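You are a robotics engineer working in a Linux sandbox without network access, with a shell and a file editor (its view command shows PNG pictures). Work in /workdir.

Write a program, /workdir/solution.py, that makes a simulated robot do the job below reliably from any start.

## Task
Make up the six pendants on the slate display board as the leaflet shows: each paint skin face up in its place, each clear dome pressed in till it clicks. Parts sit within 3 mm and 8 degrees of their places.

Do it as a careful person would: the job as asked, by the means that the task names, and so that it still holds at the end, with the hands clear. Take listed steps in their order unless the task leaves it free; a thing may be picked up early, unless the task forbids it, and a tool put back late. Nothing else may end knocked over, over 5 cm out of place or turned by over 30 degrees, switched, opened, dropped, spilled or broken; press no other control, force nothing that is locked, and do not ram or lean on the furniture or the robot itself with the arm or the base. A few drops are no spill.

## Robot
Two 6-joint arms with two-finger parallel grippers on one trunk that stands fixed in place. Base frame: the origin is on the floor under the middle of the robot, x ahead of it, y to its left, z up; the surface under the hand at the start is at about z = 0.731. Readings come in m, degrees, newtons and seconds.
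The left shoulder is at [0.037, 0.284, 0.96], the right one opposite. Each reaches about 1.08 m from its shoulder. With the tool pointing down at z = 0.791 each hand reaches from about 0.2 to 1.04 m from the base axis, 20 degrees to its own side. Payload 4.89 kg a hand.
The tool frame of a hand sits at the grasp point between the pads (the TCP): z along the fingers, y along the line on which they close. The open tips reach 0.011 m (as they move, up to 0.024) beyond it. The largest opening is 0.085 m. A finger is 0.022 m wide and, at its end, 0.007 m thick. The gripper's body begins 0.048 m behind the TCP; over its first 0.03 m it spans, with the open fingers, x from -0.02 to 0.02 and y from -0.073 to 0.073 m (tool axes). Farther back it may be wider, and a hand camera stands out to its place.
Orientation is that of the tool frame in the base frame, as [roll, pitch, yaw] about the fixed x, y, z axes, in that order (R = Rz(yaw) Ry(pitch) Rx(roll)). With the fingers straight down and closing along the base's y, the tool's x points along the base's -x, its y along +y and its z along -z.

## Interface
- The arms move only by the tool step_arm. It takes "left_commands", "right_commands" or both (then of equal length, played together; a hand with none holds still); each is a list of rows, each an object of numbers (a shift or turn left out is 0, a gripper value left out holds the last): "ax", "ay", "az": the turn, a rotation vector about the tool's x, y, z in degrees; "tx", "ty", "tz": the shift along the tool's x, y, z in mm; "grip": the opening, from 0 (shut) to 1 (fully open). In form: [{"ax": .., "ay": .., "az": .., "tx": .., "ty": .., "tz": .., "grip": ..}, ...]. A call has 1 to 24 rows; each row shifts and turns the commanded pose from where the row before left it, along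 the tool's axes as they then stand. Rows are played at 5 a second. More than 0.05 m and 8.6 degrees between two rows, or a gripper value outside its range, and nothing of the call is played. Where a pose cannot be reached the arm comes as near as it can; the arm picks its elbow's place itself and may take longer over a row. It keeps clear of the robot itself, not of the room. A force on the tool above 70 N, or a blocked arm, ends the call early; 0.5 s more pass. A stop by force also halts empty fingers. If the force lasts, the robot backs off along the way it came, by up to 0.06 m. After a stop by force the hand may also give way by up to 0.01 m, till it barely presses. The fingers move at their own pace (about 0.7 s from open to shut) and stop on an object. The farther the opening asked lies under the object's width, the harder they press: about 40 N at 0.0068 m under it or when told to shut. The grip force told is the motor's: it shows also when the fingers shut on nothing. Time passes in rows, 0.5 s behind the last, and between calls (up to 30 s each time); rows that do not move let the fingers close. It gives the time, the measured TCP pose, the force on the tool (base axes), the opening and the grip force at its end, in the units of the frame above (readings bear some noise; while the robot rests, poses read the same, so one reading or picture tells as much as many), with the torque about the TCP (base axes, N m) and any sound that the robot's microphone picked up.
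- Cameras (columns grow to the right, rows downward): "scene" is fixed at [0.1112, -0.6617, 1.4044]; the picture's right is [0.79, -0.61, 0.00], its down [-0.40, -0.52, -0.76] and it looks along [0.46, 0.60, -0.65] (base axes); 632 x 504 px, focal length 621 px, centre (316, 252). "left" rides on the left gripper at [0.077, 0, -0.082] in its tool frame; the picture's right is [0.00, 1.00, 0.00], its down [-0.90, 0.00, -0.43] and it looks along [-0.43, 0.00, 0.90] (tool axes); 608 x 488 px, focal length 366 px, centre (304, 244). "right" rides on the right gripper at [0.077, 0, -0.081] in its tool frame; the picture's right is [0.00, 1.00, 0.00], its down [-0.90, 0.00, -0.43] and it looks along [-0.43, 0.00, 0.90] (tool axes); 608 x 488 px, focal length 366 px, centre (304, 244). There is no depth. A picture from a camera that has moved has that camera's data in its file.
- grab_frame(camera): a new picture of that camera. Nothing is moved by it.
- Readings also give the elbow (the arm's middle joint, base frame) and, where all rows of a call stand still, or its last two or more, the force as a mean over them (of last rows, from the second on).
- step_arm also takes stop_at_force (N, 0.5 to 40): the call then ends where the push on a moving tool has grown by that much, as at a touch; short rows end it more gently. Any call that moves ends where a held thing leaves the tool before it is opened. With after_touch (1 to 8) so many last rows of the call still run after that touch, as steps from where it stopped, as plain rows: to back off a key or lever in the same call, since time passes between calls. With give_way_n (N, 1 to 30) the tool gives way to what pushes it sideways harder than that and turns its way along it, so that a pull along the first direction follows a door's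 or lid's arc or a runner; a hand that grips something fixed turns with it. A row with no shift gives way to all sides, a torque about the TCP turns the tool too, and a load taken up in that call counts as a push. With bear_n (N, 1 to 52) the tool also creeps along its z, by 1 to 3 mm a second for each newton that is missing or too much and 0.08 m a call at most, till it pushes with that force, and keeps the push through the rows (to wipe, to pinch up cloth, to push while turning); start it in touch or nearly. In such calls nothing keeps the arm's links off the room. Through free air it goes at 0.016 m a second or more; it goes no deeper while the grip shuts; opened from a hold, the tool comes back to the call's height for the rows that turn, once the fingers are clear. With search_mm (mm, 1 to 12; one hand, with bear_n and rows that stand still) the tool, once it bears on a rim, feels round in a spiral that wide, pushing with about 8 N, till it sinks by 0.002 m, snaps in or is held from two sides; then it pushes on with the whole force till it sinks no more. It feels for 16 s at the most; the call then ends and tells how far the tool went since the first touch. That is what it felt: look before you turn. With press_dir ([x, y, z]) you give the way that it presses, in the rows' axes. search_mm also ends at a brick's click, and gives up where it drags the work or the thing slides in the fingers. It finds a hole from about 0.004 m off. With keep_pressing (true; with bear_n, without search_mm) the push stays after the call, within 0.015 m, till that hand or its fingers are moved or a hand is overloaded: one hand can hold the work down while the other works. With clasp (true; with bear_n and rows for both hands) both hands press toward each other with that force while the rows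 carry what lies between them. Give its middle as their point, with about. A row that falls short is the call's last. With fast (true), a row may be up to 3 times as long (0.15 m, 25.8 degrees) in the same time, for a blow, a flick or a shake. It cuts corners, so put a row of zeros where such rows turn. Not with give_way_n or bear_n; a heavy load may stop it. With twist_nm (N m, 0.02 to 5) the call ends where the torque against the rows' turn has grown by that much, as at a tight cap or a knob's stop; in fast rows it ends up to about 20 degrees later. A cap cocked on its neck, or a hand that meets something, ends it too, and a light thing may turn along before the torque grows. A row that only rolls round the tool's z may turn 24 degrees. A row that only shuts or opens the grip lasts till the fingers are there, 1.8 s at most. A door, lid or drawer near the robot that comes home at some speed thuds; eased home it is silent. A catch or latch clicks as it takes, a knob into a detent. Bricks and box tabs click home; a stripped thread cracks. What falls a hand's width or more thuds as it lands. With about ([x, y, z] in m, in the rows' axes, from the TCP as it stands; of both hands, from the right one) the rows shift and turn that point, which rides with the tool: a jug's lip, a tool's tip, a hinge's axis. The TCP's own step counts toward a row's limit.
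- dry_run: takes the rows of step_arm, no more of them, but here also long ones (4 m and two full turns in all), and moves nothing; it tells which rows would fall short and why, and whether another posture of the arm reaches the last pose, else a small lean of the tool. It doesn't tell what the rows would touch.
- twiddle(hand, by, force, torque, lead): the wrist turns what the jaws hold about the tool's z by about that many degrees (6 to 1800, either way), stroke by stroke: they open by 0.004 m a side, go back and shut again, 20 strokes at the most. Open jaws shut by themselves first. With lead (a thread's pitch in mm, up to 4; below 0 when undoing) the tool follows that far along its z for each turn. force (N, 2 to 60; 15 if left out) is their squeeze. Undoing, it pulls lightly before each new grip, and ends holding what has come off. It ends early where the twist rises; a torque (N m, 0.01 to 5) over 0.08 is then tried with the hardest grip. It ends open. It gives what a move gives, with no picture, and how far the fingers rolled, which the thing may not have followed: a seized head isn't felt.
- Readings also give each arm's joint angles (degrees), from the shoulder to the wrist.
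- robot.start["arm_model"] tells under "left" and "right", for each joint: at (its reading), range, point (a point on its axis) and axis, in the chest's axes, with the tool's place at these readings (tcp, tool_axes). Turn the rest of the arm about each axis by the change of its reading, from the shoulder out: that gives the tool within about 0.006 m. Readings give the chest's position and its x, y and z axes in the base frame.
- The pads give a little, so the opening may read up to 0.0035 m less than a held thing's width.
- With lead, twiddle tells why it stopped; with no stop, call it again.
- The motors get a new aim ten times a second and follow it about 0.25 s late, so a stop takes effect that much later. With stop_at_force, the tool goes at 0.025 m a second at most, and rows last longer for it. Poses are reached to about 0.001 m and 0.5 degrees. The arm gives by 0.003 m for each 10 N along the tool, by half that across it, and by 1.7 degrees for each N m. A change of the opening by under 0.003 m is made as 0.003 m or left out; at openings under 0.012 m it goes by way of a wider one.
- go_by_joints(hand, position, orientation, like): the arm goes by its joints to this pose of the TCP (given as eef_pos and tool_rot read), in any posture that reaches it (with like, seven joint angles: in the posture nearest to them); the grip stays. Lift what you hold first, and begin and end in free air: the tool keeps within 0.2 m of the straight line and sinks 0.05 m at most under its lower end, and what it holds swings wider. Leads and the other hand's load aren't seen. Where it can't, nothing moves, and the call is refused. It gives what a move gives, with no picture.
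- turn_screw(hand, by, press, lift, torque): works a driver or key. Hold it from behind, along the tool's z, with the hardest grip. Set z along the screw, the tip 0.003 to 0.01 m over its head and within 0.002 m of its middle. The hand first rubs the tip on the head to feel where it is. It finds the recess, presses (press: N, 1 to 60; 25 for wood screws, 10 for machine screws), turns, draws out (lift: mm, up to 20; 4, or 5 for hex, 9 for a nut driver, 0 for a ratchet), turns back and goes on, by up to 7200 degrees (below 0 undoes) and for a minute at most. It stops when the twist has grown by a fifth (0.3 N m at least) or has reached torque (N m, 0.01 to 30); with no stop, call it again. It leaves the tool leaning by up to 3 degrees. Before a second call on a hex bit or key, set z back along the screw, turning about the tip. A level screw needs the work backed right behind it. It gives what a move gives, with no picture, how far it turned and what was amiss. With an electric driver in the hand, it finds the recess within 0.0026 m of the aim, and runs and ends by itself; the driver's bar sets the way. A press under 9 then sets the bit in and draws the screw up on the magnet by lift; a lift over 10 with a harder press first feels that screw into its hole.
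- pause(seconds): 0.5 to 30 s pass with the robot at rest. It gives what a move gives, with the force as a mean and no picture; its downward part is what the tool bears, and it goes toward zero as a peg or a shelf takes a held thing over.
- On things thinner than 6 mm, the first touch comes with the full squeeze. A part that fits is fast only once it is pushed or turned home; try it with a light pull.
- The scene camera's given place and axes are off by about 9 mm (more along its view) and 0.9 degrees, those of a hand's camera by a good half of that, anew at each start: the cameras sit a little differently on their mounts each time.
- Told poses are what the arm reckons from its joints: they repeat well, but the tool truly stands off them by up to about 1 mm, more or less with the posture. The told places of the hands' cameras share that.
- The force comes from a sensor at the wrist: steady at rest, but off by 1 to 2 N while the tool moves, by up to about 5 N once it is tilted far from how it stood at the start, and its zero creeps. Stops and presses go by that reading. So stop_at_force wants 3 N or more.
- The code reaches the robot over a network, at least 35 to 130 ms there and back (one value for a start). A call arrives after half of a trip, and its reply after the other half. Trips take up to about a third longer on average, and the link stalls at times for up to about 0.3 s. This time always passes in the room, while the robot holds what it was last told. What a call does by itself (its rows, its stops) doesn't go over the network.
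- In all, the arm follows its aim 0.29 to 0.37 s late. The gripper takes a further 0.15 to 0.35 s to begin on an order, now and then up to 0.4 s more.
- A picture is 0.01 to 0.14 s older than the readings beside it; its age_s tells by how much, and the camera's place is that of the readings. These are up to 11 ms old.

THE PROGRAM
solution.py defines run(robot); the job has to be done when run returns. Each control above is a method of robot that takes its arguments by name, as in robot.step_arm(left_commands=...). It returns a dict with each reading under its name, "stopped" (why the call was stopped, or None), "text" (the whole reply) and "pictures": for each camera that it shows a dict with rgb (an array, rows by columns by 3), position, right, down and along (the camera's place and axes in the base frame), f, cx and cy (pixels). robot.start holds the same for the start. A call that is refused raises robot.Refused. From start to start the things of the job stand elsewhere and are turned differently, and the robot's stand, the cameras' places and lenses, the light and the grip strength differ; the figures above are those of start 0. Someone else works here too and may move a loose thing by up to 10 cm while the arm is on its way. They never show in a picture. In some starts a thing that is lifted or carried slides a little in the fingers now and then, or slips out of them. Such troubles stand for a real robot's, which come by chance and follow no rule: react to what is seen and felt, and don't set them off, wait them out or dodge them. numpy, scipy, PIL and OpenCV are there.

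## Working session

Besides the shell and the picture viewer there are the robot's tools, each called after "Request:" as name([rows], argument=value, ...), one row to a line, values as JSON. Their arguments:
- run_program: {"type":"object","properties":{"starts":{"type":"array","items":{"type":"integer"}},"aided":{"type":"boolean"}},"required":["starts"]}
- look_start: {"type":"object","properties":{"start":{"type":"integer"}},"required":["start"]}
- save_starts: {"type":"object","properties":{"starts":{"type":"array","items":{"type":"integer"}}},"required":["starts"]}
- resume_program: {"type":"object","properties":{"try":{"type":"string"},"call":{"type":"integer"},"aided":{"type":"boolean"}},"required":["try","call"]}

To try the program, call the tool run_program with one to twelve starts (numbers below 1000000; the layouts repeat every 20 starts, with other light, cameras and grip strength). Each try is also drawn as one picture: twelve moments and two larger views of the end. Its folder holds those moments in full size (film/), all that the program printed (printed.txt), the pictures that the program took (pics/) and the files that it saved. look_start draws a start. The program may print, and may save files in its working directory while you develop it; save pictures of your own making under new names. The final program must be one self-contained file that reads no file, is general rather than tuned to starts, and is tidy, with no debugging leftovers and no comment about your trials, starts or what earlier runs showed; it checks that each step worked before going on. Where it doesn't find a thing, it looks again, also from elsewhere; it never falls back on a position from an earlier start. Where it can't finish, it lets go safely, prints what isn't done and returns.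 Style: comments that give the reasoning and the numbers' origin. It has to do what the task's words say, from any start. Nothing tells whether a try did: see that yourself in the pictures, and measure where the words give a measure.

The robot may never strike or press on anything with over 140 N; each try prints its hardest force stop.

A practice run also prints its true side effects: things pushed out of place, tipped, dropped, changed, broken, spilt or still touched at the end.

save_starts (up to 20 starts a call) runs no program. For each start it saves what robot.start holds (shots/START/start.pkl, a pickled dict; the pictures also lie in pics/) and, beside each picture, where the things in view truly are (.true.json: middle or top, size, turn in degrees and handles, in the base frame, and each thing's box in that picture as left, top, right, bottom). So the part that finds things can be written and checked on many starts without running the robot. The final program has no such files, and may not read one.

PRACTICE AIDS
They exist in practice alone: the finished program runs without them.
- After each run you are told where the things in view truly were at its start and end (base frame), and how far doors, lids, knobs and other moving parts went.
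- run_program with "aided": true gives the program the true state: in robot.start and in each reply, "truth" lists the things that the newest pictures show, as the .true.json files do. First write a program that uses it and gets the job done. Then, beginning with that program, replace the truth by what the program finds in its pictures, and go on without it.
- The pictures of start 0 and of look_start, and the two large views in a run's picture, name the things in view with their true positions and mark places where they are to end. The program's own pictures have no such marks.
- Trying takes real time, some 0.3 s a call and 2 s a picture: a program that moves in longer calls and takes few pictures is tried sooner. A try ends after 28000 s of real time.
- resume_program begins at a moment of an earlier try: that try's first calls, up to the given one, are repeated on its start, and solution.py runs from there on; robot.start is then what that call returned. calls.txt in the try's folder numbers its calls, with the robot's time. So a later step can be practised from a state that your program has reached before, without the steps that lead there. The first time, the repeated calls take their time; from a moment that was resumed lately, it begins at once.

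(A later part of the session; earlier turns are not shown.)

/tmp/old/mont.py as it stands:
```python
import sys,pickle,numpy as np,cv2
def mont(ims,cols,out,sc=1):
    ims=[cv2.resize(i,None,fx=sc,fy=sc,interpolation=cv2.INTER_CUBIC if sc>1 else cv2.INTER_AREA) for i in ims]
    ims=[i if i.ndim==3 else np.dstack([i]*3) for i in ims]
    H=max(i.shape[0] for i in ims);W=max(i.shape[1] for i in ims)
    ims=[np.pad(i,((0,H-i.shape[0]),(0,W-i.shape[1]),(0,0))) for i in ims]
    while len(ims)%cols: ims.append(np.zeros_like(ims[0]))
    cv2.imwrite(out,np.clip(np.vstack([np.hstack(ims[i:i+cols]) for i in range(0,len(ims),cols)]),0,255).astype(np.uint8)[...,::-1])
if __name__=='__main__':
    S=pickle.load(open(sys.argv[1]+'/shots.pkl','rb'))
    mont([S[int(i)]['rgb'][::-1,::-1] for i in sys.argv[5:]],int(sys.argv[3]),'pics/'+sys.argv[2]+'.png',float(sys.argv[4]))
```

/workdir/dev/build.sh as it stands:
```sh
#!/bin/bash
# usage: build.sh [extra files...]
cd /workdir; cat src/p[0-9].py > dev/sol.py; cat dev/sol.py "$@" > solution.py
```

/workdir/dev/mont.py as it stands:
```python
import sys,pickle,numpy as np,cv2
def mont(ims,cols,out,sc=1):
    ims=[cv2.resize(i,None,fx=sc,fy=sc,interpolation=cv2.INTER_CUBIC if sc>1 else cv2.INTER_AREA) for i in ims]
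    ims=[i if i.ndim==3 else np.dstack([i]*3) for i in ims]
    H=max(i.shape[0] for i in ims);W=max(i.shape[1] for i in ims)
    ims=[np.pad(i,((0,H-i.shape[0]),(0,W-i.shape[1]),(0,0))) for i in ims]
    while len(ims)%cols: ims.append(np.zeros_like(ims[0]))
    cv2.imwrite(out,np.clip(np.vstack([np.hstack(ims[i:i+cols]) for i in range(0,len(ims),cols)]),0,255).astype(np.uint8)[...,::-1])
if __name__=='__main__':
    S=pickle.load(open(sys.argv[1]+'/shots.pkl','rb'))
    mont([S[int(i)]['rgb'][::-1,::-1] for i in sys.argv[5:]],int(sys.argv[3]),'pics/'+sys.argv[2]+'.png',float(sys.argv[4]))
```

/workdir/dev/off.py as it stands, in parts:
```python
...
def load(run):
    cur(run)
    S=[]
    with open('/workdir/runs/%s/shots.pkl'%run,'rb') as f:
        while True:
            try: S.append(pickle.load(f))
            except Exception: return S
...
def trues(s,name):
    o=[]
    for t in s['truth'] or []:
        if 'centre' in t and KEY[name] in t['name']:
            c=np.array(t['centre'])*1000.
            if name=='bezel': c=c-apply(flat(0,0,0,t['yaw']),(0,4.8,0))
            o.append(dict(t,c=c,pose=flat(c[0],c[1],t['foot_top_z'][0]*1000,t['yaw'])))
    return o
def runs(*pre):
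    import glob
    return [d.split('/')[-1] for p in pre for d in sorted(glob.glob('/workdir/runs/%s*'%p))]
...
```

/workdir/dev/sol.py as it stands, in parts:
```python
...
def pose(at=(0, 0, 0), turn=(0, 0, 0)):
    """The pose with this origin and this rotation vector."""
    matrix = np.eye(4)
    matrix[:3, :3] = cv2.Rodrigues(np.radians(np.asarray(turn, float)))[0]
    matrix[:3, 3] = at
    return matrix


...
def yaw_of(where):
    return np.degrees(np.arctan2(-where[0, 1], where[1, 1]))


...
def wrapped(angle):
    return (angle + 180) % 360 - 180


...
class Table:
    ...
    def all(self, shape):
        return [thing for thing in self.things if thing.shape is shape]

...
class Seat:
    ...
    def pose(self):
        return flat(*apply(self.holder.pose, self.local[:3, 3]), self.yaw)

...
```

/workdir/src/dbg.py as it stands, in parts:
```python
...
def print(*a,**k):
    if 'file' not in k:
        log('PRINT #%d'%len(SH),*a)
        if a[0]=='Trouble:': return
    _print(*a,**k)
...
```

```bash
cd /workdir; cat src/p4.py; cat dev/lint.py; cat src/dbg.py
```

```text
# ------------------------------------------------------------------ the arms

class Trouble(Exception):
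    """A step did not work out; the text says how."""


DOWN = pose(turn=(0, 180, 0))  # fingers down, closing along y, the camera toward -x
OPEN = 85
TOUCH = 4  # the least force that the wrist's sensor tells safely while the tool moves
CARRY = 62  # height of the tips on the way: clear of the pendants, yet no great fall


def between(start, end, yaw=None, stride=45):
    """Poses from start to end, no farther apart than a row may go (50 mm, 8.6 degrees)."""
    yaw = wrapped(yaw_of(end) - yaw_of(start)) if yaw is None else yaw
    rest = offset(flat(0, 0, 0, yaw) @ start, end)[3:]
    shift = end[:3, 3] - start[:3, 3]
    count = int(max(norm(shift) / stride, (abs(yaw) + norm(rest)) / 8.2)) + 1
    path = []
    for share in np.arange(1, count + 1) / count:
        path.append(flat(0, 0, 0, yaw * share) @ start @ pose(turn=rest * share))
        path[-1][:3, 3] = start[:3, 3] + shift * share
    return path


def carried(tools, points):
    """Points of the tool's frame, for each of many tool poses."""
    return np.einsum("nij,kj->nki", tools[:, :3, :3], points) + tools[:, None, :3, 3]


class Arm:
    """One arm with its gripper and camera."""

    # From the arm model: upper arm, forearm, the wrist's two offsets, and wrist to TCP.
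    UPPER, FORE, ASIDE, LINK, HAND = 425, 392, 134, 100, 242
    # Balls (x, y, z, radius) that enclose the wrist, the gripper's body and the camera.
    BODY = np.array([(0, 0, -242, 62), (0, 0, -190, 52), (0, 0, -140, 46), (0, 0, -95, 48),
                     (77, 0, -90, 36)])

    def __init__(self, robot, name, table):
        self.robot, self.name, self.table, self.other = robot, name, table, None
        self.side = 1 if name == "left" else -1
        self.base = 1000 * np.add(robot.start["chest position"],
                                  robot.start["arm_model"][name]["point"][0])
        self.gains, self.mount_error, self.calibrated = np.ones(3), np.eye(4), False
        self.held, self.in_hand = None, None  # the part in the fingers, and its pose in the tool
        self.bay, self.parked, self.heard = self.bays()[6], False, ""
        self.read(robot.start)
        self.aim = self.pose  # rows count from the commanded pose, which is not told
        self.mount = inv(self.pose) @ View(robot.start["pictures"][name], self).told

    def read(self, reply):
        turn = Rotation.from_euler("xyz", reply[self.name + "_tool_rot"], degrees=True)
        place = 1000 * np.array(reply[self.name + "_eef_pos"])
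        self.pose = pose(place, turn.as_rotvec(degrees=True))
        self.opening = 1000 * reply[self.name + "_width"]
        self.heard += str(reply.get("heard") or "")

    def picture(self):
        return View(self.robot.grab_frame(camera=self.name)["pictures"][self.name], self)

    # -- reach and room

    def posture(self, tools):
        """For tool poses: balls that enclose the arm (centres, radii), the margin to the
        limits of its reach, and the hand's yaw counted on through the last joint."""
        axis, up = tools[:, :3, 2], np.array([0, 0, 1.0])
        wrist = tools[:, :3, 3] - self.HAND * axis
        x, y, _ = (wrist - self.base).T
        swing = np.arcsin(np.minimum(1, self.ASIDE / np.hypot(x, y)))
        heading = np.arctan2(y, x) + self.side * swing
        ahead = np.c_[np.cos(heading), np.sin(heading), 0 * heading]
        outward = self.side * np.cross(up, ahead)
        link = unit(np.cross(axis, self.side * outward))
        knuckle = wrist - self.LINK * link
        forearm_end = knuckle + self.ASIDE * outward
        out, rise = np.sum((knuckle - self.base) * ahead, axis=1), knuckle[:, 2] - self.base[2]
        span = np.hypot(out, rise)
        lift = np.arctan2(rise, out) + np.arccos(np.clip(
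            (self.UPPER ** 2 + span ** 2 - self.FORE ** 2) / (2 * self.UPPER * span), -1, 1))
        upper_arm = np.cos(lift)[:, None] * ahead + np.sin(lift)[:, None] * up
        elbow = self.base + self.UPPER * upper_arm
        roll = np.degrees(np.arctan2(np.sum(np.cross(link, tools[:, :3, 0]) * axis, axis=1),
                                     -np.sum(link * tools[:, :3, 0], axis=1)))
        # The elbow neither folded, stretched nor behind the trunk; the last joint within 175;
        # and the wrist's other joints not bent so far that the gripper meets the forearm.
        margin = np.min([span - 150, 805 - span, self.UPPER * np.cos(lift) + 130,
                         3 * (170 - abs(roll)), 1000 * (0.67 - np.sum(axis * outward, axis=1)),
                         1000 * (0.94 - np.sum(link * unit(elbow - forearm_end), axis=1))], axis=0)
        half, tip = self.opening / 2, tip_of(self.opening)
        hand = list(self.BODY)
        hand += [(0, side * y, z, radius) for side in (-1, 1) for y, z, radius in
                 ((50, -62, 28), (half + 12, tip - 42, 19), (half + 6, tip - 12, 14))]
        if self.held:
            hand += [(*corner, 0) for corner in apply(self.in_hand, self.held.shape.hull[::10])]
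        hand = np.array(hand)
        links = [(knuckle, 65), (forearm_end, 70), (elbow, 80), (self.base + 0 * elbow, 85)]
        links += [(elbow + share * (forearm_end - elbow), 55) for share in (0.25, 0.5, 0.75)]
        links += [(elbow + share * (self.base - elbow) - self.ASIDE * outward, radius)
                  for share, radius in ((0, 85), (0.3, 70), (0.5, 70), (0.7, 70), (1, 90))]
        places, radii = zip(*links)
        centres = np.hstack([carried(tools, hand[:, :3]), np.stack(places, axis=1)])
        return centres, np.r_[hand[:, 3], radii], margin, np.degrees(heading) + roll

    def room(self, tools, alone=False):
        """For tool poses: how much is to spare, in reach and toward walls, leaflets, the
        table and the other arm (if alone: once that is parked). Below 0 is too little."""
        centres, radii, margin, _ = self.posture(np.asarray(tools))
        gaps = self.table.room(centres) - radii - 12
        heights = centres[..., 2] - self.table.z - radii - 20
        gaps = np.minimum(gaps, np.where(radii > 50, heights, np.inf))  # only the hand may come low
        stance = self.other.bay if alone else self.other.pose
        others, sizes, _, _ = self.other.posture(stance[None])
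        spacing = norm(centres[:, :, None] - others[0], axis=3) - sizes
        gaps = np.minimum(gaps, spacing.min(axis=2) - radii - 15)
        return np.minimum(margin, gaps.min(axis=1))

    def route(self, goal):
        """A free path to a goal: straight, or else by a place where the hand has room to turn."""
        least = min(0, self.room([self.aim])[0] - 3)  # from a tight spot, no tighter
        height = max(self.aim[2, 3], goal[2, 3])
        places = [apply(flat(*self.base[:2], height, self.side * angle), (radius, 0, lift))
                  for radius in (400, 520, 640, 760) for angle in range(-75, 31, 15)
                  for lift in (0, 120, 300)]
        places.sort(key=lambda at: norm(at - self.aim[:3, 3]) + norm(at - goal[:3, 3]) + 3 * at[2])
        detours = ([pose(at - end[:3, 3]) @ end for end in (self.aim, goal)] for at in places)
        for stops in itertools.chain([[]], detours):
            stops = np.array([self.aim, *stops, goal])
            yaws, path = self.posture(stops)[3], []
            for start, end, rough in zip(stops, stops[1:], np.diff(yaws)):
                turn = rough + wrapped(yaw_of(end) - yaw_of(start) - rough)
                path += between(start, end, turn, 28 if self.held else 45)
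            if self.room(path).min() >= least:
                return path
        return None

    # -- moving

    def rows(self, path):
        return [dict(zip(("tx", "ty", "tz", "ax", "ay", "az"), offset(start, end).tolist()))
                for start, end in zip([self.aim, *path], path)]

    def play(self, path, opening=None, **options):
        """Send a path as rows. Returns why it was stopped, or None."""
        for first in range(0, len(path), 24):
            rows, before = self.rows(path[first:first + 24]), self.pose
            if opening is not None and first == 0:
                rows[0]["grip"] = float(opening) / OPEN
            reply = self.robot.step_arm(**{self.name + "_commands": rows}, **options)
            self.read(reply)
            self.aim, self.parked = path[first + len(rows) - 1], False
            if reply["stopped"]:
                self.aim = before = self.pose
            if self.held and not self.holding():
                # It fell a moment before the stop, or else before the call began.
                part = self.let_go()
                part.pose = flat(*before[:2, 3], self.table.z + 10, yaw_of(before @ self.in_hand))
                part.level, part.spread = False, 80
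                raise Trouble("the part has slipped out")
            if reply["stopped"]:
                break
        # Small errors are mostly the servos' scatter, so only a part of them is taken over.
        error = offset(self.aim, self.pose)
        self.aim = nudged(self.aim, error * (0.4 if norm(error) < 1.5 else 1))
        return reply["stopped"]

    def follow(self, path, opening=None):
        """Go along a path through free air, and let the arm settle for a row."""
        for _ in range(2):  # over a long way, a small error in the commanded turn adds up
            stopped = self.play(path + path[-1:], opening)
            if stopped:
                raise Trouble(stopped)
            if norm(offset(path[-1], self.pose)) < 5:
                return
            path = between(self.aim, path[-1])
        raise Trouble("the arm fell short of its goal")

    def travel(self, goal, opening=None):
        path = self.route(goal)
        if path is None:
            raise Trouble("there is no free way for the arm")
        self.follow(path, opening)

    def rise(self, height):
        """Go straight up until the tips are so high above the table."""
        for _ in range(2):  # after a push, the first move partly just takes that back
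            missing = self.table.z + height - apply(self.pose, (0, 0, tip_of(self.opening)))[2]
            if missing > 3:
                goal = raised(self.aim, missing)
                self.play(between(self.aim, goal, stride=15) + [goal])

    def arrive(self, goal, tolerance=0.35):
        """Come to a nearby pose exactly. The joints stick on steps under a millimetre,
        so each try takes a short run-up."""
        for attempt in range(4):
            run_up = pose((2 * (attempt > 0), 0, 4)) @ goal
            self.follow(between(self.aim, run_up, stride=20) + [run_up]
                        + between(run_up, goal, stride=2.5) + [goal])
            if apart(goal, self.pose) < tolerance:
                break

    def lower(self, depth, stride=1.5):
        """Go straight down by depth, or until something is touched; says whether it was."""
        goal = raised(self.aim, -depth)
        stopped = self.play(between(self.aim, goal, stride=stride) + [goal], stop_at_force=TOUCH)
        if stopped and "as was asked" not in stopped:
            raise Trouble(stopped)
        return bool(stopped)

    def grip(self, opening):
        self.play([self.aim] * 3, opening)

    def holding(self):
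        return abs(self.opening - self.held.shape.width) < 2.2

    def let_go(self):
        part, self.held = self.held, None
        part.pose = self.pose @ self.in_hand
        self.grip(min(OPEN, max(self.opening, part.shape.width) + 6))
        return part

    def stands(self, point, yaws, opening):
        """Possible poses of the upright hand, in these turns, with its tips 10 mm over a point."""
        goals = np.array([raised(flat(*point, yaw), 10 + tip_of(opening)) @ DOWN for yaw in yaws])
        return goals[np.minimum(self.room(goals, True), self.room(raised(goals, 40), True)) > 0]

    def stand_over(self, point, yaws, opening):
        goals = self.stands(point, yaws, opening)
        if len(goals) == 0:
            raise Trouble("the hand cannot stand upright there")
        goal = goals[np.argmin(abs(self.posture(goals)[3] - self.posture(self.aim[None])[3]))]
        self.travel(raised(goal, max(5, self.table.z + CARRY - point[2])))
        self.grip(opening)
        self.arrive(goal, 0.8)

    def bays(self):
        """Poses in which the arm stands aside, from the farthest out."""
        return [flat(*self.base[:2], self.table.z + 330, self.side * angle)
                @ flat(440, 0, 0, yaw) @ DOWN
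                for angle in range(35, -30, -8) for yaw in (0, 60, -60)]

    def park(self):
        """Stand aside, as far out as the walls allow, to leave the table to the other arm."""
        for bay, room in zip(self.bays(), self.room(self.bays())):
            path = self.route(bay) if room > 10 and not self.parked else None
            if path:
                self.follow(path)
                self.bay, self.parked = bay, True

    # -- looking

    def viewpoint(self, point, distance, yaw, lean):
        """The tool pose that shows a point 13 degrees above the picture's middle, clear of
        the fingers. With no lean, that is nearly straight from above."""
        sight = apply(self.mount, distance * pose(turn=(13, 0, 0))[:3, 2])
        return flat(*point, yaw) @ DOWN @ pose(turn=(0, lean, 0)) @ pose(-sight)

    def viewpoints(self, point, distance, yaw, lean=0, alone=False):
        """The possible poses from which to see a point, those most like the one asked first."""
        def unlikeness(option):
            turn, leaning, farther = option
            return abs(turn) / 8 + abs(leaning - lean) - min(0, leaning) + 60 * farther

        options = itertools.product(range(-180, 180, 15), (-30, -15, 0, 12, 25, 40), (1, 1.3))
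        tools = np.array([self.viewpoint(point, distance * farther, yaw + turn, leaning)
                          for turn, leaning, farther in sorted(options, key=unlikeness)])
        return tools[self.room(tools, alone) > 5]

    def look_from(self, goals):
        """A picture from the first of some poses to which there is a way, or None."""
        for goal in goals[:8]:
            path = self.route(goal)
            if path:
                self.follow(path + [goal], OPEN)
                return self.picture()
        return None

    def look_at(self, point, distance, yaw=None, lean=0):
        yaw = yaw_of(self.aim) if yaw is None else yaw
        return self.look_from(self.viewpoints(point, distance, yaw, lean))

    def look_twice(self, point, distance, angle, yaw=None):
        """Two pictures of a point, with about this angle between their lines of sight."""
        first = self.look_at(point, distance, yaw, 25)
        goals = self.viewpoints(point, distance, yaw_of(self.aim), 25 - angle)
        if first:
            likeness = unit((goals @ self.mount)[:, :3, 3] - point) @ unit(first.eye - point)
            enough = np.cos(np.radians(angle - 5))
            goals = goals[np.argsort(np.maximum(likeness, enough), kind="stable")]
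        second = first and self.look_from(goals)
        if not second:
            raise Trouble("the hand cannot get a view of the place")
        return [first, second]

    def look_across(self, point, distance, views):
        """A slanting picture of a point, from as far as may be off the plane of two others."""
        across = unit(np.cross(*(view.eye - point for view in views)))
        goals = self.viewpoints(point, distance, yaw_of(self.aim), 40)
        aside = abs(unit((goals @ self.mount)[:, :3, 3] - point) @ across)
        return self.look_from(goals[np.argsort(-np.minimum(aside, 0.65), kind="stable")])

    def calibrate(self, thing):
        """Find how the camera truly sits on the hand, from views of one large thing from
        several sides: only the true mount puts it at the same place in all of them, and
        at the height at which the fingertips feel it."""
        shape, traces, heights = thing.shape, {}, []
        x, y, _ = thing.pose[:3, 3] - self.base
        heading, centre = np.degrees(np.arctan2(y, x)), apply(thing.pose, (0, 0, shape.height))
        values = np.zeros(12)  # corrections to the thing's pose and to the mount
        leeway = np.r_[LEVEL, 5, 5, 5, 0.6, 0.6, 0.6]  # the mount's, as the brief gives it

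        def residuals(v):
            where, error = nudged(thing.pose, v[:6]), nudged(np.eye(4), v[6:])
            misfits = [trace.misfit(where, view.told @ error) for view, trace in traces.items()]
            return np.concatenate(misfits + [v / leeway, (where[2, 3] - np.array(heights)) / 0.1])

        views = [self.look_at(centre, distance, heading + turn, lean) for turn, lean, distance in
                 ((0, 0, 300), (0, 40, 200), (90, 40, 200), (90, 0, 200),
                  (0, -15, 200), (-90, 0, 200), (-90, 40, 200))]
        # One view alone may settle on a parallel edge; the second time round, the others guide it.
        for view in filter(None, 2 * views):
            guess = nudged(thing.pose, values[:6])
            starts = [fit([view], shape.edges, start, FREE)[0]
                      for start in variants(view, shape.outline, guess, 40, range(-27, 28, 3), 2)]
            where, score = max((fit([view], shape.edges, start, FREE, 8) for start in starts),
                               key=SCORE)
            if score > 0.55:
                traces[view] = Trace(view, shape.edges, where)
                values = improve(residuals, improve(residuals, values))
                self.mount_error = nudged(np.eye(4), values[6:])
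        self.mount_error = np.eye(4)
        # In Trace.misfit's units, this allows the edges one pixel of error on average.
        if len(traces) < 4 or norm(residuals(values)) > np.sqrt(40 * len(traces)) / 0.3:
            raise Trouble(f"the views of the {shape.name} do not agree")
        # This spot is bare on the board, on a strip and on the skin rest alike.
        spot = apply(nudged(thing.pose, values[:6]), (30, 0, shape.height))
        self.stand_over(spot, yaw_of(thing.pose) + np.arange(0, 360, 90), 0)
        if self.lower(14):
            heights.append(self.pose[2, 3] - tip_of(0) - shape.height)
        self.rise(CARRY)
        if not heights or abs(heights[0] + shape.height - spot[2]) > 4:
            raise Trouble(f"the {shape.name} is not felt where it is seen")
        values = improve(residuals, values)
        thing.pose, self.mount_error = nudged(thing.pose, values[:6]), nudged(np.eye(4), values[6:])
        self.calibrated = True
import ast,sys,builtins,re
src=open('/workdir/solution.py').read();t=ast.parse(src)
cls={}
for c in [n for n in t.body if isinstance(n,ast.ClassDef)]:
    d={n.name for n in c.body if isinstance(n,ast.FunctionDef)}|{x.id for n in c.body if isinstance(n,ast.Assign) for y in n.targets for x in ast.walk(y) if isinstance(x,ast.Name)}
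    d|={n.attr for n in ast.walk(c) if isinstance(n,ast.Attribute) and isinstance(n.ctx,ast.Store)};cls[c.name]=d
    for n in ast.walk(c):
        if isinstance(n,ast.Attribute) and isinstance(n.value,ast.Name) and n.value.id=='self' and n.attr not in d and n.attr[:2]!='__': print(c.name,n.lineno,n.attr)
M=dict(arm='Arm',table='Table',part='Thing',thing='Thing',holder='Thing',seat='Seat',view='View',shape='Shape',transfer='Transfer')
used=set()
for n in ast.walk(t):
    if isinstance(n,ast.Attribute):
        used.add(n.attr);b=getattr(n.value,'id',getattr(n.value,'attr',None))
        if b in M and n.attr not in cls[M[b]]: print(n.lineno,b,n.attr)
names={n.id for n in ast.walk(t) if isinstance(n,ast.Name) and isinstance(n.ctx,ast.Store)}|{n.name for n in ast.walk(t) if isinstance(n,(ast.FunctionDef,ast.ClassDef,ast.ExceptHandler))}|{n.arg for n in ast.walk(t) if isinstance(n,ast.arg)}|{(n.asname or n.name) for n in ast.walk(t) if isinstance(n,ast.alias)}
loads={n.id for n in ast.walk(t) if isinstance(n,ast.Name) and isinstance(n.ctx,ast.Load)}
print('undefined',loads-names-set(dir(builtins)),'unused',names-loads-used-{'_','run','__init__',None})


import pickle,time,sys,traceback
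LOG=open('log.txt','w');SH=[];ST={'t':0,'t0':time.time()}
def log(*a): print('%6.1f'%ST['t'],*a,file=LOG,flush=True)
np.set_printoptions(precision=2,suppress=True,linewidth=220)
def P(w): return '(%.1f %.1f %.1f y%.1f t%.1f)'%(*w[:3,3],yaw_of(w),tilt_of(w))
def pic(self):
    r=self.robot.grab_frame(camera=self.name);p=r["pictures"][self.name];ST['truth']=r.get('truth') or []
    d=dict(p,hand=self.name,tcp=(self.pose[:3,3]/1000,self.pose[:3,:3]),width=self.opening/1000,cal=offset(np.eye(4),self.mount_error),calibrated=self.calibrated,gains=self.gains,truth=r.get('truth'),z=self.table.z,
           things=[(t.shape.name,t.pose.copy(),t.colour,t.seated) for t in self.table.things],held=self.held and (self.held.shape.name,self.in_hand.copy()),
           frame=(self.table.frame,self.table.low,self.table.high,self.table.leaflets))
    d['why']='/'.join(f.name for f in traceback.extract_stack()[-7:-1] if f.name not in('w','attempt','work','look_at','look_from','<genexpr>'))
    with open('shots.pkl','ab') as f: pickle.dump(d,f)
    SH.append(0);v=View(p,self);v.idx=len(SH)-1
    return v
Arm.picture=pic
def near(w,name):
    o=[]
    for t in ST.get('truth',[]):
        if 'centre' in t and name in t['name']:
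            c=np.array(t['centre'])*1000
            if name=='bezel': c=c-apply(flat(0,0,0,t['yaw']),(0,4.8,0))
            if norm(c[:2]-w[:2,3])<20: o.append('TRUE d(%.1f %.1f) foot%.0f y%d t%d'%(*(w[:2,3]-c[:2]),t['foot_top_z'][0]*1000,t['yaw'],t['tilt']))
    return ' '.join(o)
def wrap(cls,name,post):
    f=getattr(cls,name)
    def w(*a,**k):
        r=f(*a,**k);m=post(r,*a,**k)
        if m: log(name,m)
        return r
    setattr(cls,name,w)
_fit=fit;FITS=[]
def fit(*a,**k):
    r=_fit(*a,**k);FITS.append(r);del FITS[:-40];return r
def rd(r,s,rep):
    ST['t']=rep['time'];ST['F']=rep[s.name+'_ft_force']
    st=rep.get('stopped')
    if rep.get('heard') or (st and 'as was asked' not in st): return '%s %s F%s'%(rep.get('heard'),st,ST['F'])
wrap(Arm,'read',rd)
wrap(Arm,'calibrate',lambda r,s,t:'%s %s on %s %s %s'%(s.name,offset(np.eye(4),s.mount_error),t.shape.name,P(t.pose),near(t.pose,t.shape.name)))
wrap(Arm,'lower',lambda r,s,*a:'touch %s tips %.1f'%(r,apply(s.pose,(0,0,tip_of(s.opening)))[2]-s.table.z)+(' foot %.1f'%((s.pose@s.in_hand)[2,3]-s.table.z) if s.held else ''))
wrap(Job,'survey',lambda r,s:'z %.1f '%s.table.z+' '.join('%s(%d,%d)'%(t.colour or t.shape.name,*t.pose[:2,3]) for t in s.table.things))
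wrap(Job,'find',lambda r,s,seat:'=== %s try %d #%d %s'%(seat.name,seat.tries,len(SH),P(r.pose)))
wrap(Job,'examine',lambda r,s,t:'#%d %s level %s %s'%(len(SH)-1,P(t.part.pose),t.part.level,near(t.part.pose,t.part.shape.name)))
_pick=Job.pick
def pick(s,t,*a):
    log('pick',t.arm.name,'cost %.1f open %.0f tool'%(t.cost,t.opening),P(t.part.pose@t.grasp),'->',P(t.place@t.grasp))
    FITS.clear()
    try: return _pick(s,t,*a)
    finally: log('picked #%d'%(len(SH)-1),' '.join('%s %.2f'%(P(f[0]),f[1]) for f in FITS),FITS and near(FITS[-1][0],t.part.shape.name))
Job.pick=pick
_ch=Job.check_hold
def ch(s,*a):
    b=s.arm.in_hand.copy();FITS.clear();r=_ch(s,*a);h=s.arm.in_hand
    log('hold #%d w%.1f'%(r.idx,s.arm.opening),'at',h[:3,3],'d',h[:3,3]-b[:3,3],'rot',b[:3,:3]@offset(b,h)[3:],'sc %.2f %.2f'%(FITS[0][1],max(f[1] for f in FITS)));return r
Job.check_hold=ch
wrap(Job,'locate_holder',lambda r,s,seat,v:'#%d %s %.2f %s'%(v[0].idx,P(FITS[-1][0]),FITS[-1][1],near(FITS[-1][0],seat.holder.shape.name)))
wrap(Job,'sits',lambda r,s,seat,p:'%s #%d %s %.2f %s'%(r,len(SH)-1,offset(seat.pose,p.pose),0,near(p.pose,p.shape.name)))
wrap(Job,'press',lambda r,s,seat:str(r))
wrap(Job,'drag',lambda r,s,p:'DRAGGED '+P(p.pose))
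_loc=Table.locate
def loc(s,v,p):
    m='LOC%d '%len(v)+'%s %d %d %.0f %.0f %.0f %s %d'%(p.shape.name,v[0].idx,v[1].idx,*p.middle[:2],yaw_of(p.pose),p.colour,p.spread);sp=p.spread
    r=_loc(s,v,p)
    if sp>22 or not r or not p.level and tilt_of(p.pose)>5: log(m,r)
    return r
Table.locate=loc
wrap(Job,'straighten',lambda r,s,seat,p:'yaw error %.1f'%wrapped(yaw_of(p.pose)-seat.yaw))
wrap(Job,'gather',lambda r,s,seat:'GATHERED')
wrap(Job,'lay_down',lambda r,s,p:'LAID '+P(p))
_fo=Arm.follow
def fo(s,path,*a):
    try: return _fo(s,path,*a)
    except Trouble as e:
        if 'short' in str(e): log('SHORT',s.name,P(path[-1]),'got',P(s.pose),offset(path[-1],s.pose),ST['F'],'room %.0f reach %.0f'%(s.room(path).min(),s.posture(np.array(path))[2].min()),'/'.join(f.name for f in traceback.extract_stack()[-6:-1]))
        raise
Arm.follow=fo
_print=print
def print(*a,**k):
    if 'file' not in k:
        log('PRINT #%d'%len(SH),*a)
        if a[0]=='Trouble:': return
    _print(*a,**k)
def run(robot):
    try: Job(robot).work()
    except BaseException: log(traceback.format_exc());raise
    finally: log('END real %.0f cpu %.0f pics %d'%(time.time()-ST['t0'],time.process_time(),len(SH)))
```

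```bash
cd /workdir; dev/build.sh src/dbg.py; cd dev; python - <<'E'
import pickle,collections,numpy as np
H=pickle.load(open('holds.pkl','rb'))
print(len(H)); 
print(collections.Counter(h[2] for h in H))
print([(h[0][-12:],h[1],h[2],round(h[3],1)) for h in H if abs(h[3])>3.5])
E
sed -n 1,80p off.py
```

```text
335
Counter({'bezel': 335})
[('018_start205', 68, 'bezel', np.float64(-6.3)), ('018_start205', 69, 'bezel', np.float64(-9.3)), ('018_start205', 156, 'bezel', np.float64(4.8)), ('018_start205', 157, 'bezel', np.float64(4.8)), ('018_start205', 198, 'bezel', np.float64(-7.4)), ('018_start205', 199, 'bezel', np.float64(-7.4)), ('018_start211', 52, 'bezel', np.float64(5.5)), ('018_start211', 61, 'bezel', np.float64(6.1)), ('031_start260', 68, 'bezel', np.float64(6.9)), ('035_start301', 69, 'bezel', np.float64(4.2)), ('035_start318', 48, 'bezel', np.float64(9.5)), ('038_start286', 55, 'bezel', np.float64(8.0))]
import pickle,sys,time
from sol import *
from mont import mont
np.set_printoptions(precision=2,suppress=True,linewidth=170)
cv2.setNumThreads(1)
import os
GAINS=pickle.load(open('gains.pkl','rb')) if os.path.exists('gains.pkl') else {};CUR=[None]
def cur(r): CUR[0]=r.split('start')[-1].split('/')[-1]
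class FA:
    def __init__(s,cal=np.zeros(6),c=False): s.mount_error=pose(cal[:3],cal[3:]);s.calibrated=c;s.gains=np.ones(3)
def mk(s,a):
    a.pose=pose(s['tcp'][0]*1000);a.pose[:3,:3]=s['tcp'][1];a.opening=s['width']*1000
    a.gains=GAINS[CUR[0]][s['hand']] if CUR[0] in GAINS else s.get('gains',np.ones(3))
    return View(s,a)
def draw(v,items,sc=1,box=None,mask=True,gain=1.3):
    im=np.clip(v.rgb*gain,0,255).astype(np.uint8)
    if mask: im[cv2.morphologyEx(v.clear,cv2.MORPH_GRADIENT,np.ones((2,2),np.uint8))>0]=(0,120,255)
    im=cv2.resize(im,None,fx=sc,fy=sc,interpolation=cv2.INTER_CUBIC)
    for e,w,*lab in items:
        t=Trace(v,e,w)
        if not t.usable: continue
        uv=v.project(apply(w,t.points))
        for u,k in zip(uv,t.weights): cv2.circle(im,tuple(np.round((u+.5)*sc-.5).astype(int)),1 if sc>1 else 0,(255,0,0) if k<.4 else (255,255,0),-1)
        if lab: cv2.putText(im,lab[0],tuple((uv.mean(0)*sc+[-20,-18]).astype(int)),0,.4,(255,80,255),1)
    if box:
        c=(v.project(apply(items[0][1],[[0,0,5]]))[0]*sc).astype(int);im=np.pad(im,((box,box),(box,box),(0,0)))[max(0,c[1]):c[1]+2*box,max(0,c[0]):c[0]+2*box]
    return im
def load(run):
    cur(run)
    S=[]
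    with open('/workdir/runs/%s/shots.pkl'%run,'rb') as f:
        while True:
            try: S.append(pickle.load(f))
            except Exception: return S
SHAPES={s.name:s for s in (BOARD,STRIP,BEZEL,SKIN,DOME,REST,MAT)}
def state(s):
    v=mk(s,FA(s['cal'],s['calibrated']));t=Table();t.z=s['z'];t.frame,t.low,t.high,t.leaflets=s['frame'];t.surveyed=True
    for n,w,c,se in s['things']:
        th=Thing(SHAPES[n],w,c);th.seated=se;t.things.append(th)
    return v,t
KEY={'strip':'display strip','bezel':'bezel','skin':'skin disc','dome':'dome','board':'display board'}
def trues(s,name):
    o=[]
    for t in s['truth'] or []:
        if 'centre' in t and KEY[name] in t['name']:
            c=np.array(t['centre'])*1000.
            if name=='bezel': c=c-apply(flat(0,0,0,t['yaw']),(0,4.8,0))
            o.append(dict(t,c=c,pose=flat(c[0],c[1],t['foot_top_z'][0]*1000,t['yaw'])))
    return o
def runs(*pre):
    import glob
    return [d.split('/')[-1] for p in pre for d in sorted(glob.glob('/workdir/runs/%s*'%p))]
class FR:
    Refused=ValueError
    def __init__(s,n): s.start=pickle.load(open('/workdir/shots/%d/start.pkl'%(n%20),'rb'))
def job(run,i,S=None):
    cur(run);S=S or load(run);j=Job(FR(int(run.split('start')[1])));v,t=state(S[i]);keep=t.frame,t.low,t.high
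    for s in S[:i]:
        if s['why'].endswith('survey') or 'survey/sweep' in s['why']:
            cal=[x['cal'] for x in S if x['hand']==s['hand']][-1];t.chart(mk(s,FA(cal,True)))
    t.frame,t.low,t.high=keep;j.table=j.arm.table=j.arm.other.table=t;j.board.part=t.all(BOARD)[0]
    for a in (j.arm,j.arm.other):
        B=a.bays();a.bay=a.pose=a.aim=[b for b,r in zip(B,a.room(B)) if r>10][0]
    for seat in j.seats:
        if seat.parent.part:
            for th in t.all(seat.shape):
                if th.seated and apart(th.pose,seat.pose)<8: seat.part=th
    return j
def cases(name,*pre):
    import glob
    for p in pre or ('',):
        for f in sorted(glob.glob('sets/%s*'%p)):
            for c in pickle.load(open(f,'rb')):
                if c[2]==name: cur(c[0]);yield c
def locs(*pre):
    import glob
    for p in pre or ('',):
        for f in sorted(glob.glob('locs/%s*'%p)):
            for r,i,n,x,y,yaw,col,sp,S in pickle.load(open(f,'rb')):
                cur(r);V=[state(s)[0] for s in S];tb=state(S[-1])[1];q=min(tb.all(SHAPES[n]),key=lambda t:norm(t.middle[:2]-(x,y)));q.spread=sp
```

Request:
run_program(starts=[335], aided=true)

```text
start 335: the program ran to its end; ended at 1145 s after 651 calls; force stops 0; side effects: none; picture: runs/039_start335/film.png
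truly, at the start (base frame, m): slate display board middle [0.534, 0.137, 0.75], turned -95.0 degrees; display strip middle [0.376, 0.111, 0.748], turned -81.0 degrees; display strip middle [0.657, 0.38, 0.748], turned -104.0 degrees; pendant bezel middle [0.349, 0.253, 0.747], turned -110.0 degrees; red paint skin disc middle [0.604, -0.076, 0.762], turned -65.0 degrees; pendant bezel middle [0.463, 0.445, 0.747], turned 93.0 degrees; yellow paint skin disc middle [0.657, -0.188, 0.762], turned -65.0 degrees; pendant bezel middle [0.445, 0.528, 0.747], turned 51.0 degrees; green paint skin disc middle [0.548, -0.102, 0.762], turned -65.0 degrees; pendant bezel middle [0.539, 0.511, 0.747], turned -174.0 degrees; blue paint skin disc middle [0.601, -0.214, 0.762], turned -65.0 degrees; pendant bezel middle [0.436, 0.342, 0.747], turned -148.0 degrees; purple paint skin disc middle [0.574, -0.158, 0.762], turned -65.0 degrees; pendant bezel middle [0.539, 0.321, 0.747], turned 20.0 degrees; pink paint skin disc middle [0.63, -0.132, 0.762], turned -65.0 degrees; clear dome middle [0.292, -0.282, 0.749], turned -105.0 degrees
truly, at the end (base frame, m): slate display board middle [0.534, 0.137, 0.75], turned -95.0 degrees; display strip middle [0.575, 0.133, 0.761], turned -95.0 degrees; display strip middle [0.495, 0.14, 0.761], turned -95.0 degrees; pendant bezel middle [0.57, 0.075, 0.77], turned -95.0 degrees; red paint skin disc middle [0.575, 0.192, 0.769], turned -96.0 degrees; pendant bezel middle [0.501, 0.197, 0.77], turned -93.0 degrees; yellow paint skin disc middle [0.571, 0.133, 0.769], turned -92.0 degrees; pendant bezel middle [0.491, 0.082, 0.77], turned -95.0 degrees; green paint skin disc middle [0.566, 0.076, 0.769], turned -92.0 degrees; pendant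 bezel middle [0.496, 0.14, 0.77], turned -94.0 degrees; blue paint skin disc middle [0.495, 0.198, 0.769], turned -87.0 degrees; pendant bezel middle [0.576, 0.133, 0.77], turned -93.0 degrees; purple paint skin disc middle [0.491, 0.139, 0.769], turned -95.0 degrees; pendant bezel middle [0.58, 0.191, 0.77], turned -94.0 degrees; pink paint skin disc middle [0.487, 0.083, 0.769], turned -96.0 degrees; clear dome middle [0.486, 0.083, 0.779], turned -105.0 degrees
All six pendants are made up.
```

```bash
cd /workdir/dev; cat t87.py; python t87.py 039; grep -n -A22 "=== blue skin" ../runs/039_start335/log.txt | cut -c1-200; grep -n -A18 "=== dome of the blue" ../runs/039_start335/log.txt | cut -c1-200
```

```text
from off import *
for r in runs(*sys.argv[1:]):
    S=load(r);H={}
    for i,s in enumerate(S):
        T=[t for t in s['truth'] or [] if 'centre' in t]
        b=[w for n,w,c,se in s['things'] if n=='board']
        for t in T:
            if 'skin disc' in t['name'] and b and norm(np.array(t['centre'][:2])*1000-b[0][:2,3])<90 and abs(t['centre'][2]*1000-s['z']-28.5)<1.6:
                e=int(round(wrapped(t['yaw']-yaw_of(b[0]))));h=H.setdefault(t['name'].split()[0],[])
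                if not h or abs(h[-1][1]-e)>1: h.append((i,e))
    print(r,' '.join(k+':'+','.join('%d'%e if j==0 else '#%d>%d'%(i,e) for j,(i,e) in enumerate(h)) for k,h in H.items()))
039_start335 red:3,#131>-1 yellow:2 green:3 blue:3,#146>8 purple:0 pink:-1
129: 683.4 find === blue skin try 1 #105 (602.2 -213.4 760.8 y-0.0 t0.0)
130- 688.9 examine #106 (602.3 -213.7 759.3 y-64.8 t0.0) level True TRUE d(1.3 0.3) foot760 y-65 t0
131- 688.9 pick left cost 0.8 open 48 tool (602.3 -213.7 782.6 y-139.8 t180.0) -> (496.0 198.0 790.1 y-169.8 t180.0)
132- 699.9 lower touch False tips 21.6
133- 703.9 picked #108 (601.3 -214.3 759.5 y-64.8 t0.4) 0.85 (601.6 -214.5 759.6 y-64.8 t0.4) 0.75 TRUE d(0.6 0.5) foot760 y-65 t0
134- 709.1 hold #109 w33.5 at [ 0.51 -0.   23.59] d [ 0.2  -0.14  0.  ] rot [-0.3   0.17  0.  ] sc 0.88 0.88
135- 709.1 locate_holder #109 (496.1 198.2 763.4 y-94.1 t0.2) 0.92 TRUE d(-0.1 0.9) foot764 y-94 t0
136- 717.6 lower touch True tips 36.1 foot 35.6
137- 724.8 locate_holder #110 (496.2 198.3 764.0 y-94.8 t0.2) 0.94 TRUE d(0.0 0.9) foot764 y-94 t0
138- 724.8 sits True #111 [ 0.05 -0.13  0.5   0.    0.    2.85] 0.00 TRUE d(1.1 1.2) foot767 y-92 t0
139- 724.8 straighten yaw error 2.9
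140- 724.8 find === purple skin try 1 #112 (575.4 -157.8 760.6 y0.0 t0.2)
141- 731.4 examine #113 (575.5 -157.7 759.3 y-64.8 t0.0) level True TRUE d(1.5 0.3) foot760 y-65 t0
142- 731.4 pick left cost 0.4 open 48 tool (575.5 -157.7 782.6 y-109.8 t180.0) -> (491.5 140.5 790.1 y-139.8 t180.0)
143- 742.2 lower touch False tips 21.3
144- 745.5 picked #115 (575.0 -158.7 759.6 y-64.8 t0.2) 0.87 (575.1 -158.7 759.7 y-64.8 t0.3) 0.88 TRUE d(1.1 -0.7) foot760 y-65 t0
145- 749.7 hold #116 w34.0 at [ 0.23  0.47 23.15] d [0.16 0.08 0.  ] rot [0.1  0.08 0.  ] sc 0.83 0.83
146- 749.7 locate_holder #116 (491.3 140.3 763.4 y-95.1 t0.2) 0.93 TRUE d(0.1 0.9) foot764 y-95 t0
147- 762.2 lower touch True tips 36.3 foot 36.2
148- 769.4 locate_holder #117 (491.4 140.6 764.0 y-94.8 t0.2) 0.96 TRUE d(0.2 1.2) foot764 y-95 t0
149- 769.4 sits True #118 [-0.33  0.53  0.5   0.    0.   -0.14] 0.00 TRUE d(-0.0 0.9) foot767 y-95 t0
150- 769.4 straighten yaw error -0.1
151- 769.4 find === pink skin try 1 #119 (631.4 -130.8 762.4 y0.0 t0.0)
195: 974.4 find === dome of the blue pendant try 1 #141 (285.1 -34.6 745.8 y-0.0 t0.3)
196- 979.2 examine #142 (283.1 -34.3 740.3 y-45.4 t0.0) level True 
197- 979.2 pick left cost 0.1 open 49 tool (283.1 -34.3 766.5 y-30.4 t180.0) -> (496.2 198.3 796.8 y-19.8 t180.0)
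198- 994.0 lower touch False tips 5.2
199- 998.5 picked #144 (285.5 -34.8 740.3 y-45.4 t0.6) 0.73 (286.0 -34.2 740.3 y-45.4 t0.7) 0.79 
200-1002.9 hold #145 w34.3 at [-0.17  0.73 26.37] d [0.21 0.41 0.02] rot [ 2.48  0.28 -0.  ] sc 0.53 0.53
201-1002.9 locate_holder #145 (496.3 198.2 763.4 y-94.8 t0.1) 0.95 TRUE d(0.1 0.8) foot764 y-94 t0
202-1010.0 lower touch True tips 36.8 foot 33.5
203-1020.3 lower touch True tips 47.8
204-1024.1 read snap None F[-2.8, 2.8, 25.5]
205-1025.8 press True
206-1025.8 find === dome of the purple pendant try 1 #146 (277.7 -147.8 742.3 y0.0 t0.2)
207-1031.3 examine #147 (277.7 -147.3 740.3 y0.0 t0.0) level True 
208-1031.3 pick left cost 0.1 open 49 tool (277.7 -147.3 766.5 y-15.0 t180.0) -> (491.4 140.6 796.8 y-19.8 t180.0)
209-1042.7 lower touch False tips 4.4
210-1046.8 picked #149 (278.9 -147.7 740.4 y0.0 t0.3) 0.64 (279.5 -146.7 740.4 y0.0 t0.8) 0.77 
211-1051.6 hold #150 w34.3 at [-0.35  0.57 25.88] d [-0.11 -0.19  0.4 ] rot [ 1.56 -0.7  -0.01] sc 0.55 0.55
212-1051.6 locate_holder #150 (491.7 140.6 763.4 y-94.8 t0.1) 0.95 TRUE d(0.4 1.2) foot764 y-95 t0
213-1060.6 lower touch True tips 36.5 foot 33.7
```

```bash
cd /workdir/dev; ls ../runs | cut -c1-3 | sort | uniq -c | tr '\n' ' '; ls ../runs/*/shots.pkl | wc -l; python t87.py 038 035 034 2>&1 | cut -c1-220; df -h /workdir | tail -1
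```

```text
      1 002       1 003       1 004      10 005      10 006       3 007       1 008      12 009       2 010       1 011       8 012       6 013       1 014       4 015       2 016       6 017      12 018       1 019       1 020       1 021       1 022       2 023       1 024      12 025       1 026       1 027       8 028       1 029       1 030      12 031       1 032       2 033       1 034      12 035       4 036       1 037      12 038       1 039 110
038_start286 red:4 yellow:1 green:2 blue:-15,#122>-1 purple:2 pink:-3
038_start322 red:0 yellow:0,#132>3 green:2 blue:1 purple:4 pink:1
038_start324 red:-3 yellow:3 green:0 blue:1 purple:2 pink:2
038_start326 red:-1 yellow:0 green:-2 blue:0 purple:-3 pink:2
038_start327 red:-4 yellow:4 green:1,#137>-1 blue:4 purple:3 pink:-4,#152>-1
038_start330 red:2 yellow:0,#142>-9 green:0,#147>4 blue:-1 purple:2 pink:1
038_start333 red:4 yellow:-4 green:0 blue:3 purple:4 pink:0
038_start335 red:1 yellow:4,#146>-16 green:3 blue:4 purple:5 pink:4,#166>-3
038_start337 red:0 yellow:-3 green:3,#156>5 blue:-3 purple:5 pink:4
038_start339 red:0 yellow:2,#140>-1 green:0,#140>2 blue:1 purple:0,#155>-2 pink:2
038_start346 red:-4 yellow:-1 green:-2 blue:-1 purple:-4 pink:-4
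038_start350 red:3 yellow:2,#131>0 green:0 blue:3,#141>1 purple:3,#146>-1 pink:0,#151>-2
035_start285 red:0 yellow:4 green:-4 blue:2 purple:-1 pink:-5
035_start286 
035_start288 red:-3,#153>0 yellow:-3 green:2 blue:3,#172>5,#182>3 purple:3,#182>1 pink:3
035_start289 red:3 yellow:-2 green:2,#141>-1 blue:-3 purple:2 pink:-2,#156>1
035_start291 red:-4 yellow:-1 green:1 blue:4 purple:4,#202>-1 pink:0
035_start292 red:2 yellow:-1 green:-3 blue:-2 purple:2 pink:0
035_start294 red:5,#112>0 yellow:4,#166>2 green:3 blue:2 purple:1 pink:0
035_start296 red:0,#187>4 yellow:2 green:-4 blue:2,#212>0 purple:4 pink:-3
035_start300 red:2 yellow:0 green:3 blue:-4 purple:0 pink:0
035_start301 red:-3 yellow:1 green:-3,#161>0 blue:2 purple:3 pink:2
035_start303 red:-2 yellow:2 green:0,#136>-3 blue:1 purple:2 pink:-2
035_start318 red:-2 yellow:0 green:5 blue:-1 purple:5 pink:-2
034_start267 red:16,#117>-1 yellow:-16,#126>0 green:24,#135>2 blue:-60,#144>0 purple:11,#153>2 pink:151,#162>1
/dev/vda        252G   33G   49G  41% /
```

```bash
cd /workdir/dev; cat > t90.py <<'E'
from off import *
R=[]
for r in runs(*sys.argv[1:]):
    try: S=load(r)
    except Exception: continue
    for i,s in enumerate(S):
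        if s['held'] and s['held'][0]=='skin' and 'check_hold' in s['why'] and 'insert' in s['why']:
            tool=pose(s['tcp'][0]*1000);tool[:3,:3]=s['tcp'][1]
            w=tool@s['held'][1]
            T=[t for t in trues(s,'skin') if norm(t['c'][:2]-w[:2,3])<10 and t['c'][2]>s['z']+45]
            if not T or i+2>=len(S): continue
            t=T[0];b=[w for n,w,c,se in s['things'] if n=='board'][0]
            after=[u for u in trues(S[i+2],'skin') if u['name']==t['name']]
            if not after: continue
            R.append((wrapped(yaw_of(tool)-yaw_of(w)),wrapped(t['yaw']-yaw_of(w)),wrapped(after[0]['yaw']-yaw_of(b))))
R=np.array(R);pickle.dump(R,open('skinyaw.pkl','wb'))
for g in sorted(set(np.round(R[:,0]/15).astype(int))):
    m=np.round(R[:,0]/15)==g
    print(g*15,'inhand',np.round(R[m,1]).astype(int),'drop',np.round(R[m,2]-R[m,1]).astype(int))
E
python t90.py 031 035 038 039
```

```text
-180 inhand [0 0] drop [0 2]
-165 inhand [1 0 0 0 0 0 0 1 1 0 0 0 0 1 0 0 1] drop [1 1 3 2 3 3 3 1 3 1 2 3 2 1 3 4 2]
-150 inhand [ 1 -1 -1  0 -1 -1  0  0  0  0  0  1] drop [-2 -1  0 -3 -2 -2 -3 -3 -3 -3 -1 -4]
-135 inhand [1 0 0 0] drop [0 0 0 1]
-120 inhand [0 1] drop [4 4]
-75 inhand [1 1 1 1 1 1 0 0] drop [3 2 3 4 3 1 3 3]
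-60 inhand [0 0 0 1] drop [-3 -2 -1 -3]
-45 inhand [0 0 0 0 0 0 1 0 0 0 0] drop [-1 -1  1  1  0  0  0  2  8  0 -1]
-30 inhand [0 0 0 0 0 0 0 0 1 1 1] drop [ 2  2  4  2  2  2  2  2 -1  1  2]
-15 inhand [ 0  0  0  0  0  0  0  0 -1] drop [-4 -3 -2 -3 -3 -4 -3 -3 -2]
0 inhand [0 0 0 0 0 0 1 0 0 0 0 0 1 0 0 1 0 0] drop [ 0  0  1  0  0  0 -2  0  0 -1  0  0 -1  0  1  0  0  0]
15 inhand [1 0 0 0 0 1 0 0 0 1 0 0 1 0 1 1 0 0 1 0 1 0] drop [ 3  1  2  2  3  2  3  1  2  0  1  3 -1  3  1  2  2  2  3  3  2  3]
30 inhand [ 0  0  0  0  0 -1  0] drop [ 0 -3 -4 -1 -3 -2  0]
45 inhand [ 7  1  0  0  1 -9  0  0  0  0] drop [ 6  0  0  0 -1 -6  0  1  0  0]
60 inhand [ 1  0  0  0 -1] drop [4 5 2 1 4]
75 inhand [ 0  0 -5  0] drop [-5 -3  1 -1]
90 inhand [0 0 0 0] drop [0 0 1 0]
105 inhand [ 0 -1  0  0  1  0  1  1  0  0  2  1  0  0] drop [ 3  0  4  3  2  2  4  4  4  2  3 27  0  2]
120 inhand [ 0  0  0  0 -1  0  0  0  0  0  0  0  0  0  0  0 -1 -1] drop [-4 -3  0 -4 -3 -2 -2 -3 -5 -2 -3 -2 -4 -3 -2 -3 -1 -3]
135 inhand [ 0  0  0  0  0  0  0  0  0  0  0 -1 -1] drop [ 0  0  1  1  0 -1  0  0  0  0  0  0  0]
150 inhand [ 0  1  1  0  0  0  0  0  0  0  2  0  1 -1] drop [4 2 2 2 4 3 2 1 4 2 3 1 3 4]
165 inhand [-1  0  1  1 -1 -1] drop [-4 -3 -4 -4 -3 -3]
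180 inhand [ 0  0 -1] drop [0 0 0]
```

```bash
cd /workdir/dev; cat > t91.py <<'E'
from off import *
R=[]
for r in runs(*sys.argv[1:]):
    try: S=load(r)
    except Exception: continue
    for i,s in enumerate(S):
        if s['held'] and s['held'][0]=='bezel' and 'check_hold' in s['why'] and 'insert' in s['why']:
            tool=pose(s['tcp'][0]*1000);tool[:3,:3]=s['tcp'][1]
            w=tool@s['held'][1]
            T=[t for t in trues(s,'bezel') if norm(t['c'][:2]-w[:2,3])<10 and t['c'][2]>s['z']+45]
            if not T or i+2>=len(S): continue
            t=T[0];b=[w for n,w,c,se in s['things'] if n=='board'][0]
            seated=[w for n,w,c,se in s['things'] if n=='bezel' and se]
            after=[u for u in trues(S[i+2],'bezel') if abs(u['c'][2]-s['z']-29)<3 and all(norm(u['c'][:2]-q[:2,3])>10 for q in seated)]
            if not after: continue
            R.append((wrapped(yaw_of(tool)-yaw_of(w)),wrapped(t['yaw']-yaw_of(w)),wrapped(after[0]['yaw']-yaw_of(b))))
R=np.array(R)
for g in sorted(set(np.round(R[:,0]/15).astype(int))):
    m=np.round(R[:,0]/15)==g
    print(g*15,'inhand',np.round(R[m,1]).astype(int),'end',np.round(R[m,2]).astype(int))
E
python t91.py 031 035 038 039
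```

```text
-180 inhand [0 0 0 1 0] end [ 0  0  0  1 -1]
-165 inhand [1 1 1 1 0 1 1 0 0 1 0 1 0 0] end [1 3 0 0 1 1 2 2 1 1 0 2 0 1]
-150 inhand [ 0  1  0  0 -2  0  1  0  1  0  0  1] end [-1  0  0 -1 -1  0 -2 -1 -1  0 -1  0]
-135 inhand [ 0  0  0  0  1 -1 -1  1  1 -1  1  0  0  0] end [ 0  0  0 -2  0 -1 -1  0  1 -1  0 -1  0  0]
-120 inhand [0 0 0 1 0] end [ 0  0 -1  0  0]
-105 inhand [0 0 0 0 0 0 1] end [-1  0  0  0 -1  1  0]
-90 inhand [0 0 0 0 0] end [ 0  0 -1 -1  0]
-75 inhand [0 0 0 0 0 0 0 0 0 0 0 0] end [ 0  0  0  0  0  1 -1  0  0  0  1  0]
-60 inhand [ 0  0 -2  0  0 -2  0  1  0  0  0  0] end [ 0  0 -1  0 -1 -2  0 -2  0  0  0  0]
-45 inhand [ 0 -1  0  1  0  0  0  1 -1  0  1] end [ 1 -1  0  1 -1  0  1  1 -1  0  1]
-30 inhand [ 1  0  0  0  0 -1  0  0] end [2 1 0 1 0 0 0 0]
-15 inhand [-1  0  0 -3  0 -1] end [-1 -1  0 -2  0 -1]
0 inhand [ 0  1 -1  0] end [0 0 0 0]
15 inhand [ 0  0  1 -1  0  1  0  0  1  0] end [ 1  0  0 -1  0  1  0  1  1  0]
30 inhand [-1  1  0  0 -1 -1 -1  0  0  0] end [-1  0  0  0  0 -2 -1 -1 -1  0]
60 inhand [ 0  0  0  0  0  0 -1  1  0  1  0  0] end [0 0 0 0 0 0 0 1 1 1 0 0]
75 inhand [ 0  0 -2  0 -1  0 -1  1  0  0 -2] end [ 0  0 -2 -3 -1  0 -1  0  0  0 -1]
90 inhand [ 7  0  1  1  0  1 10  0  8  0] end [ 8  0  0  1  0  1 11  1  9  0]
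105 inhand [ 0  1  1  2  0  0  1 -1  0  1] end [0 1 1 1 1 0 0 0 0 0]
120 inhand [ 0  0  0  0  1  0  1  0  0  1 -1] end [-1  0  0  0 -1  0  0  0  1  1 -1]
135 inhand [0 0 1] end [1 0 0]
150 inhand [2 1 1 0 0 0 0 0 0 0 1 1 2] end [3 1 1 0 0 1 0 0 0 1 3 1 3]
165 inhand [ 0 -1 -1  0  0 -1  0  0] end [ 0 -1 -1 -1  0 -1 -1  0]
180 inhand [0 0 0 0 4 1 0] end [ 0 -1  0  0  5  1  0]
```

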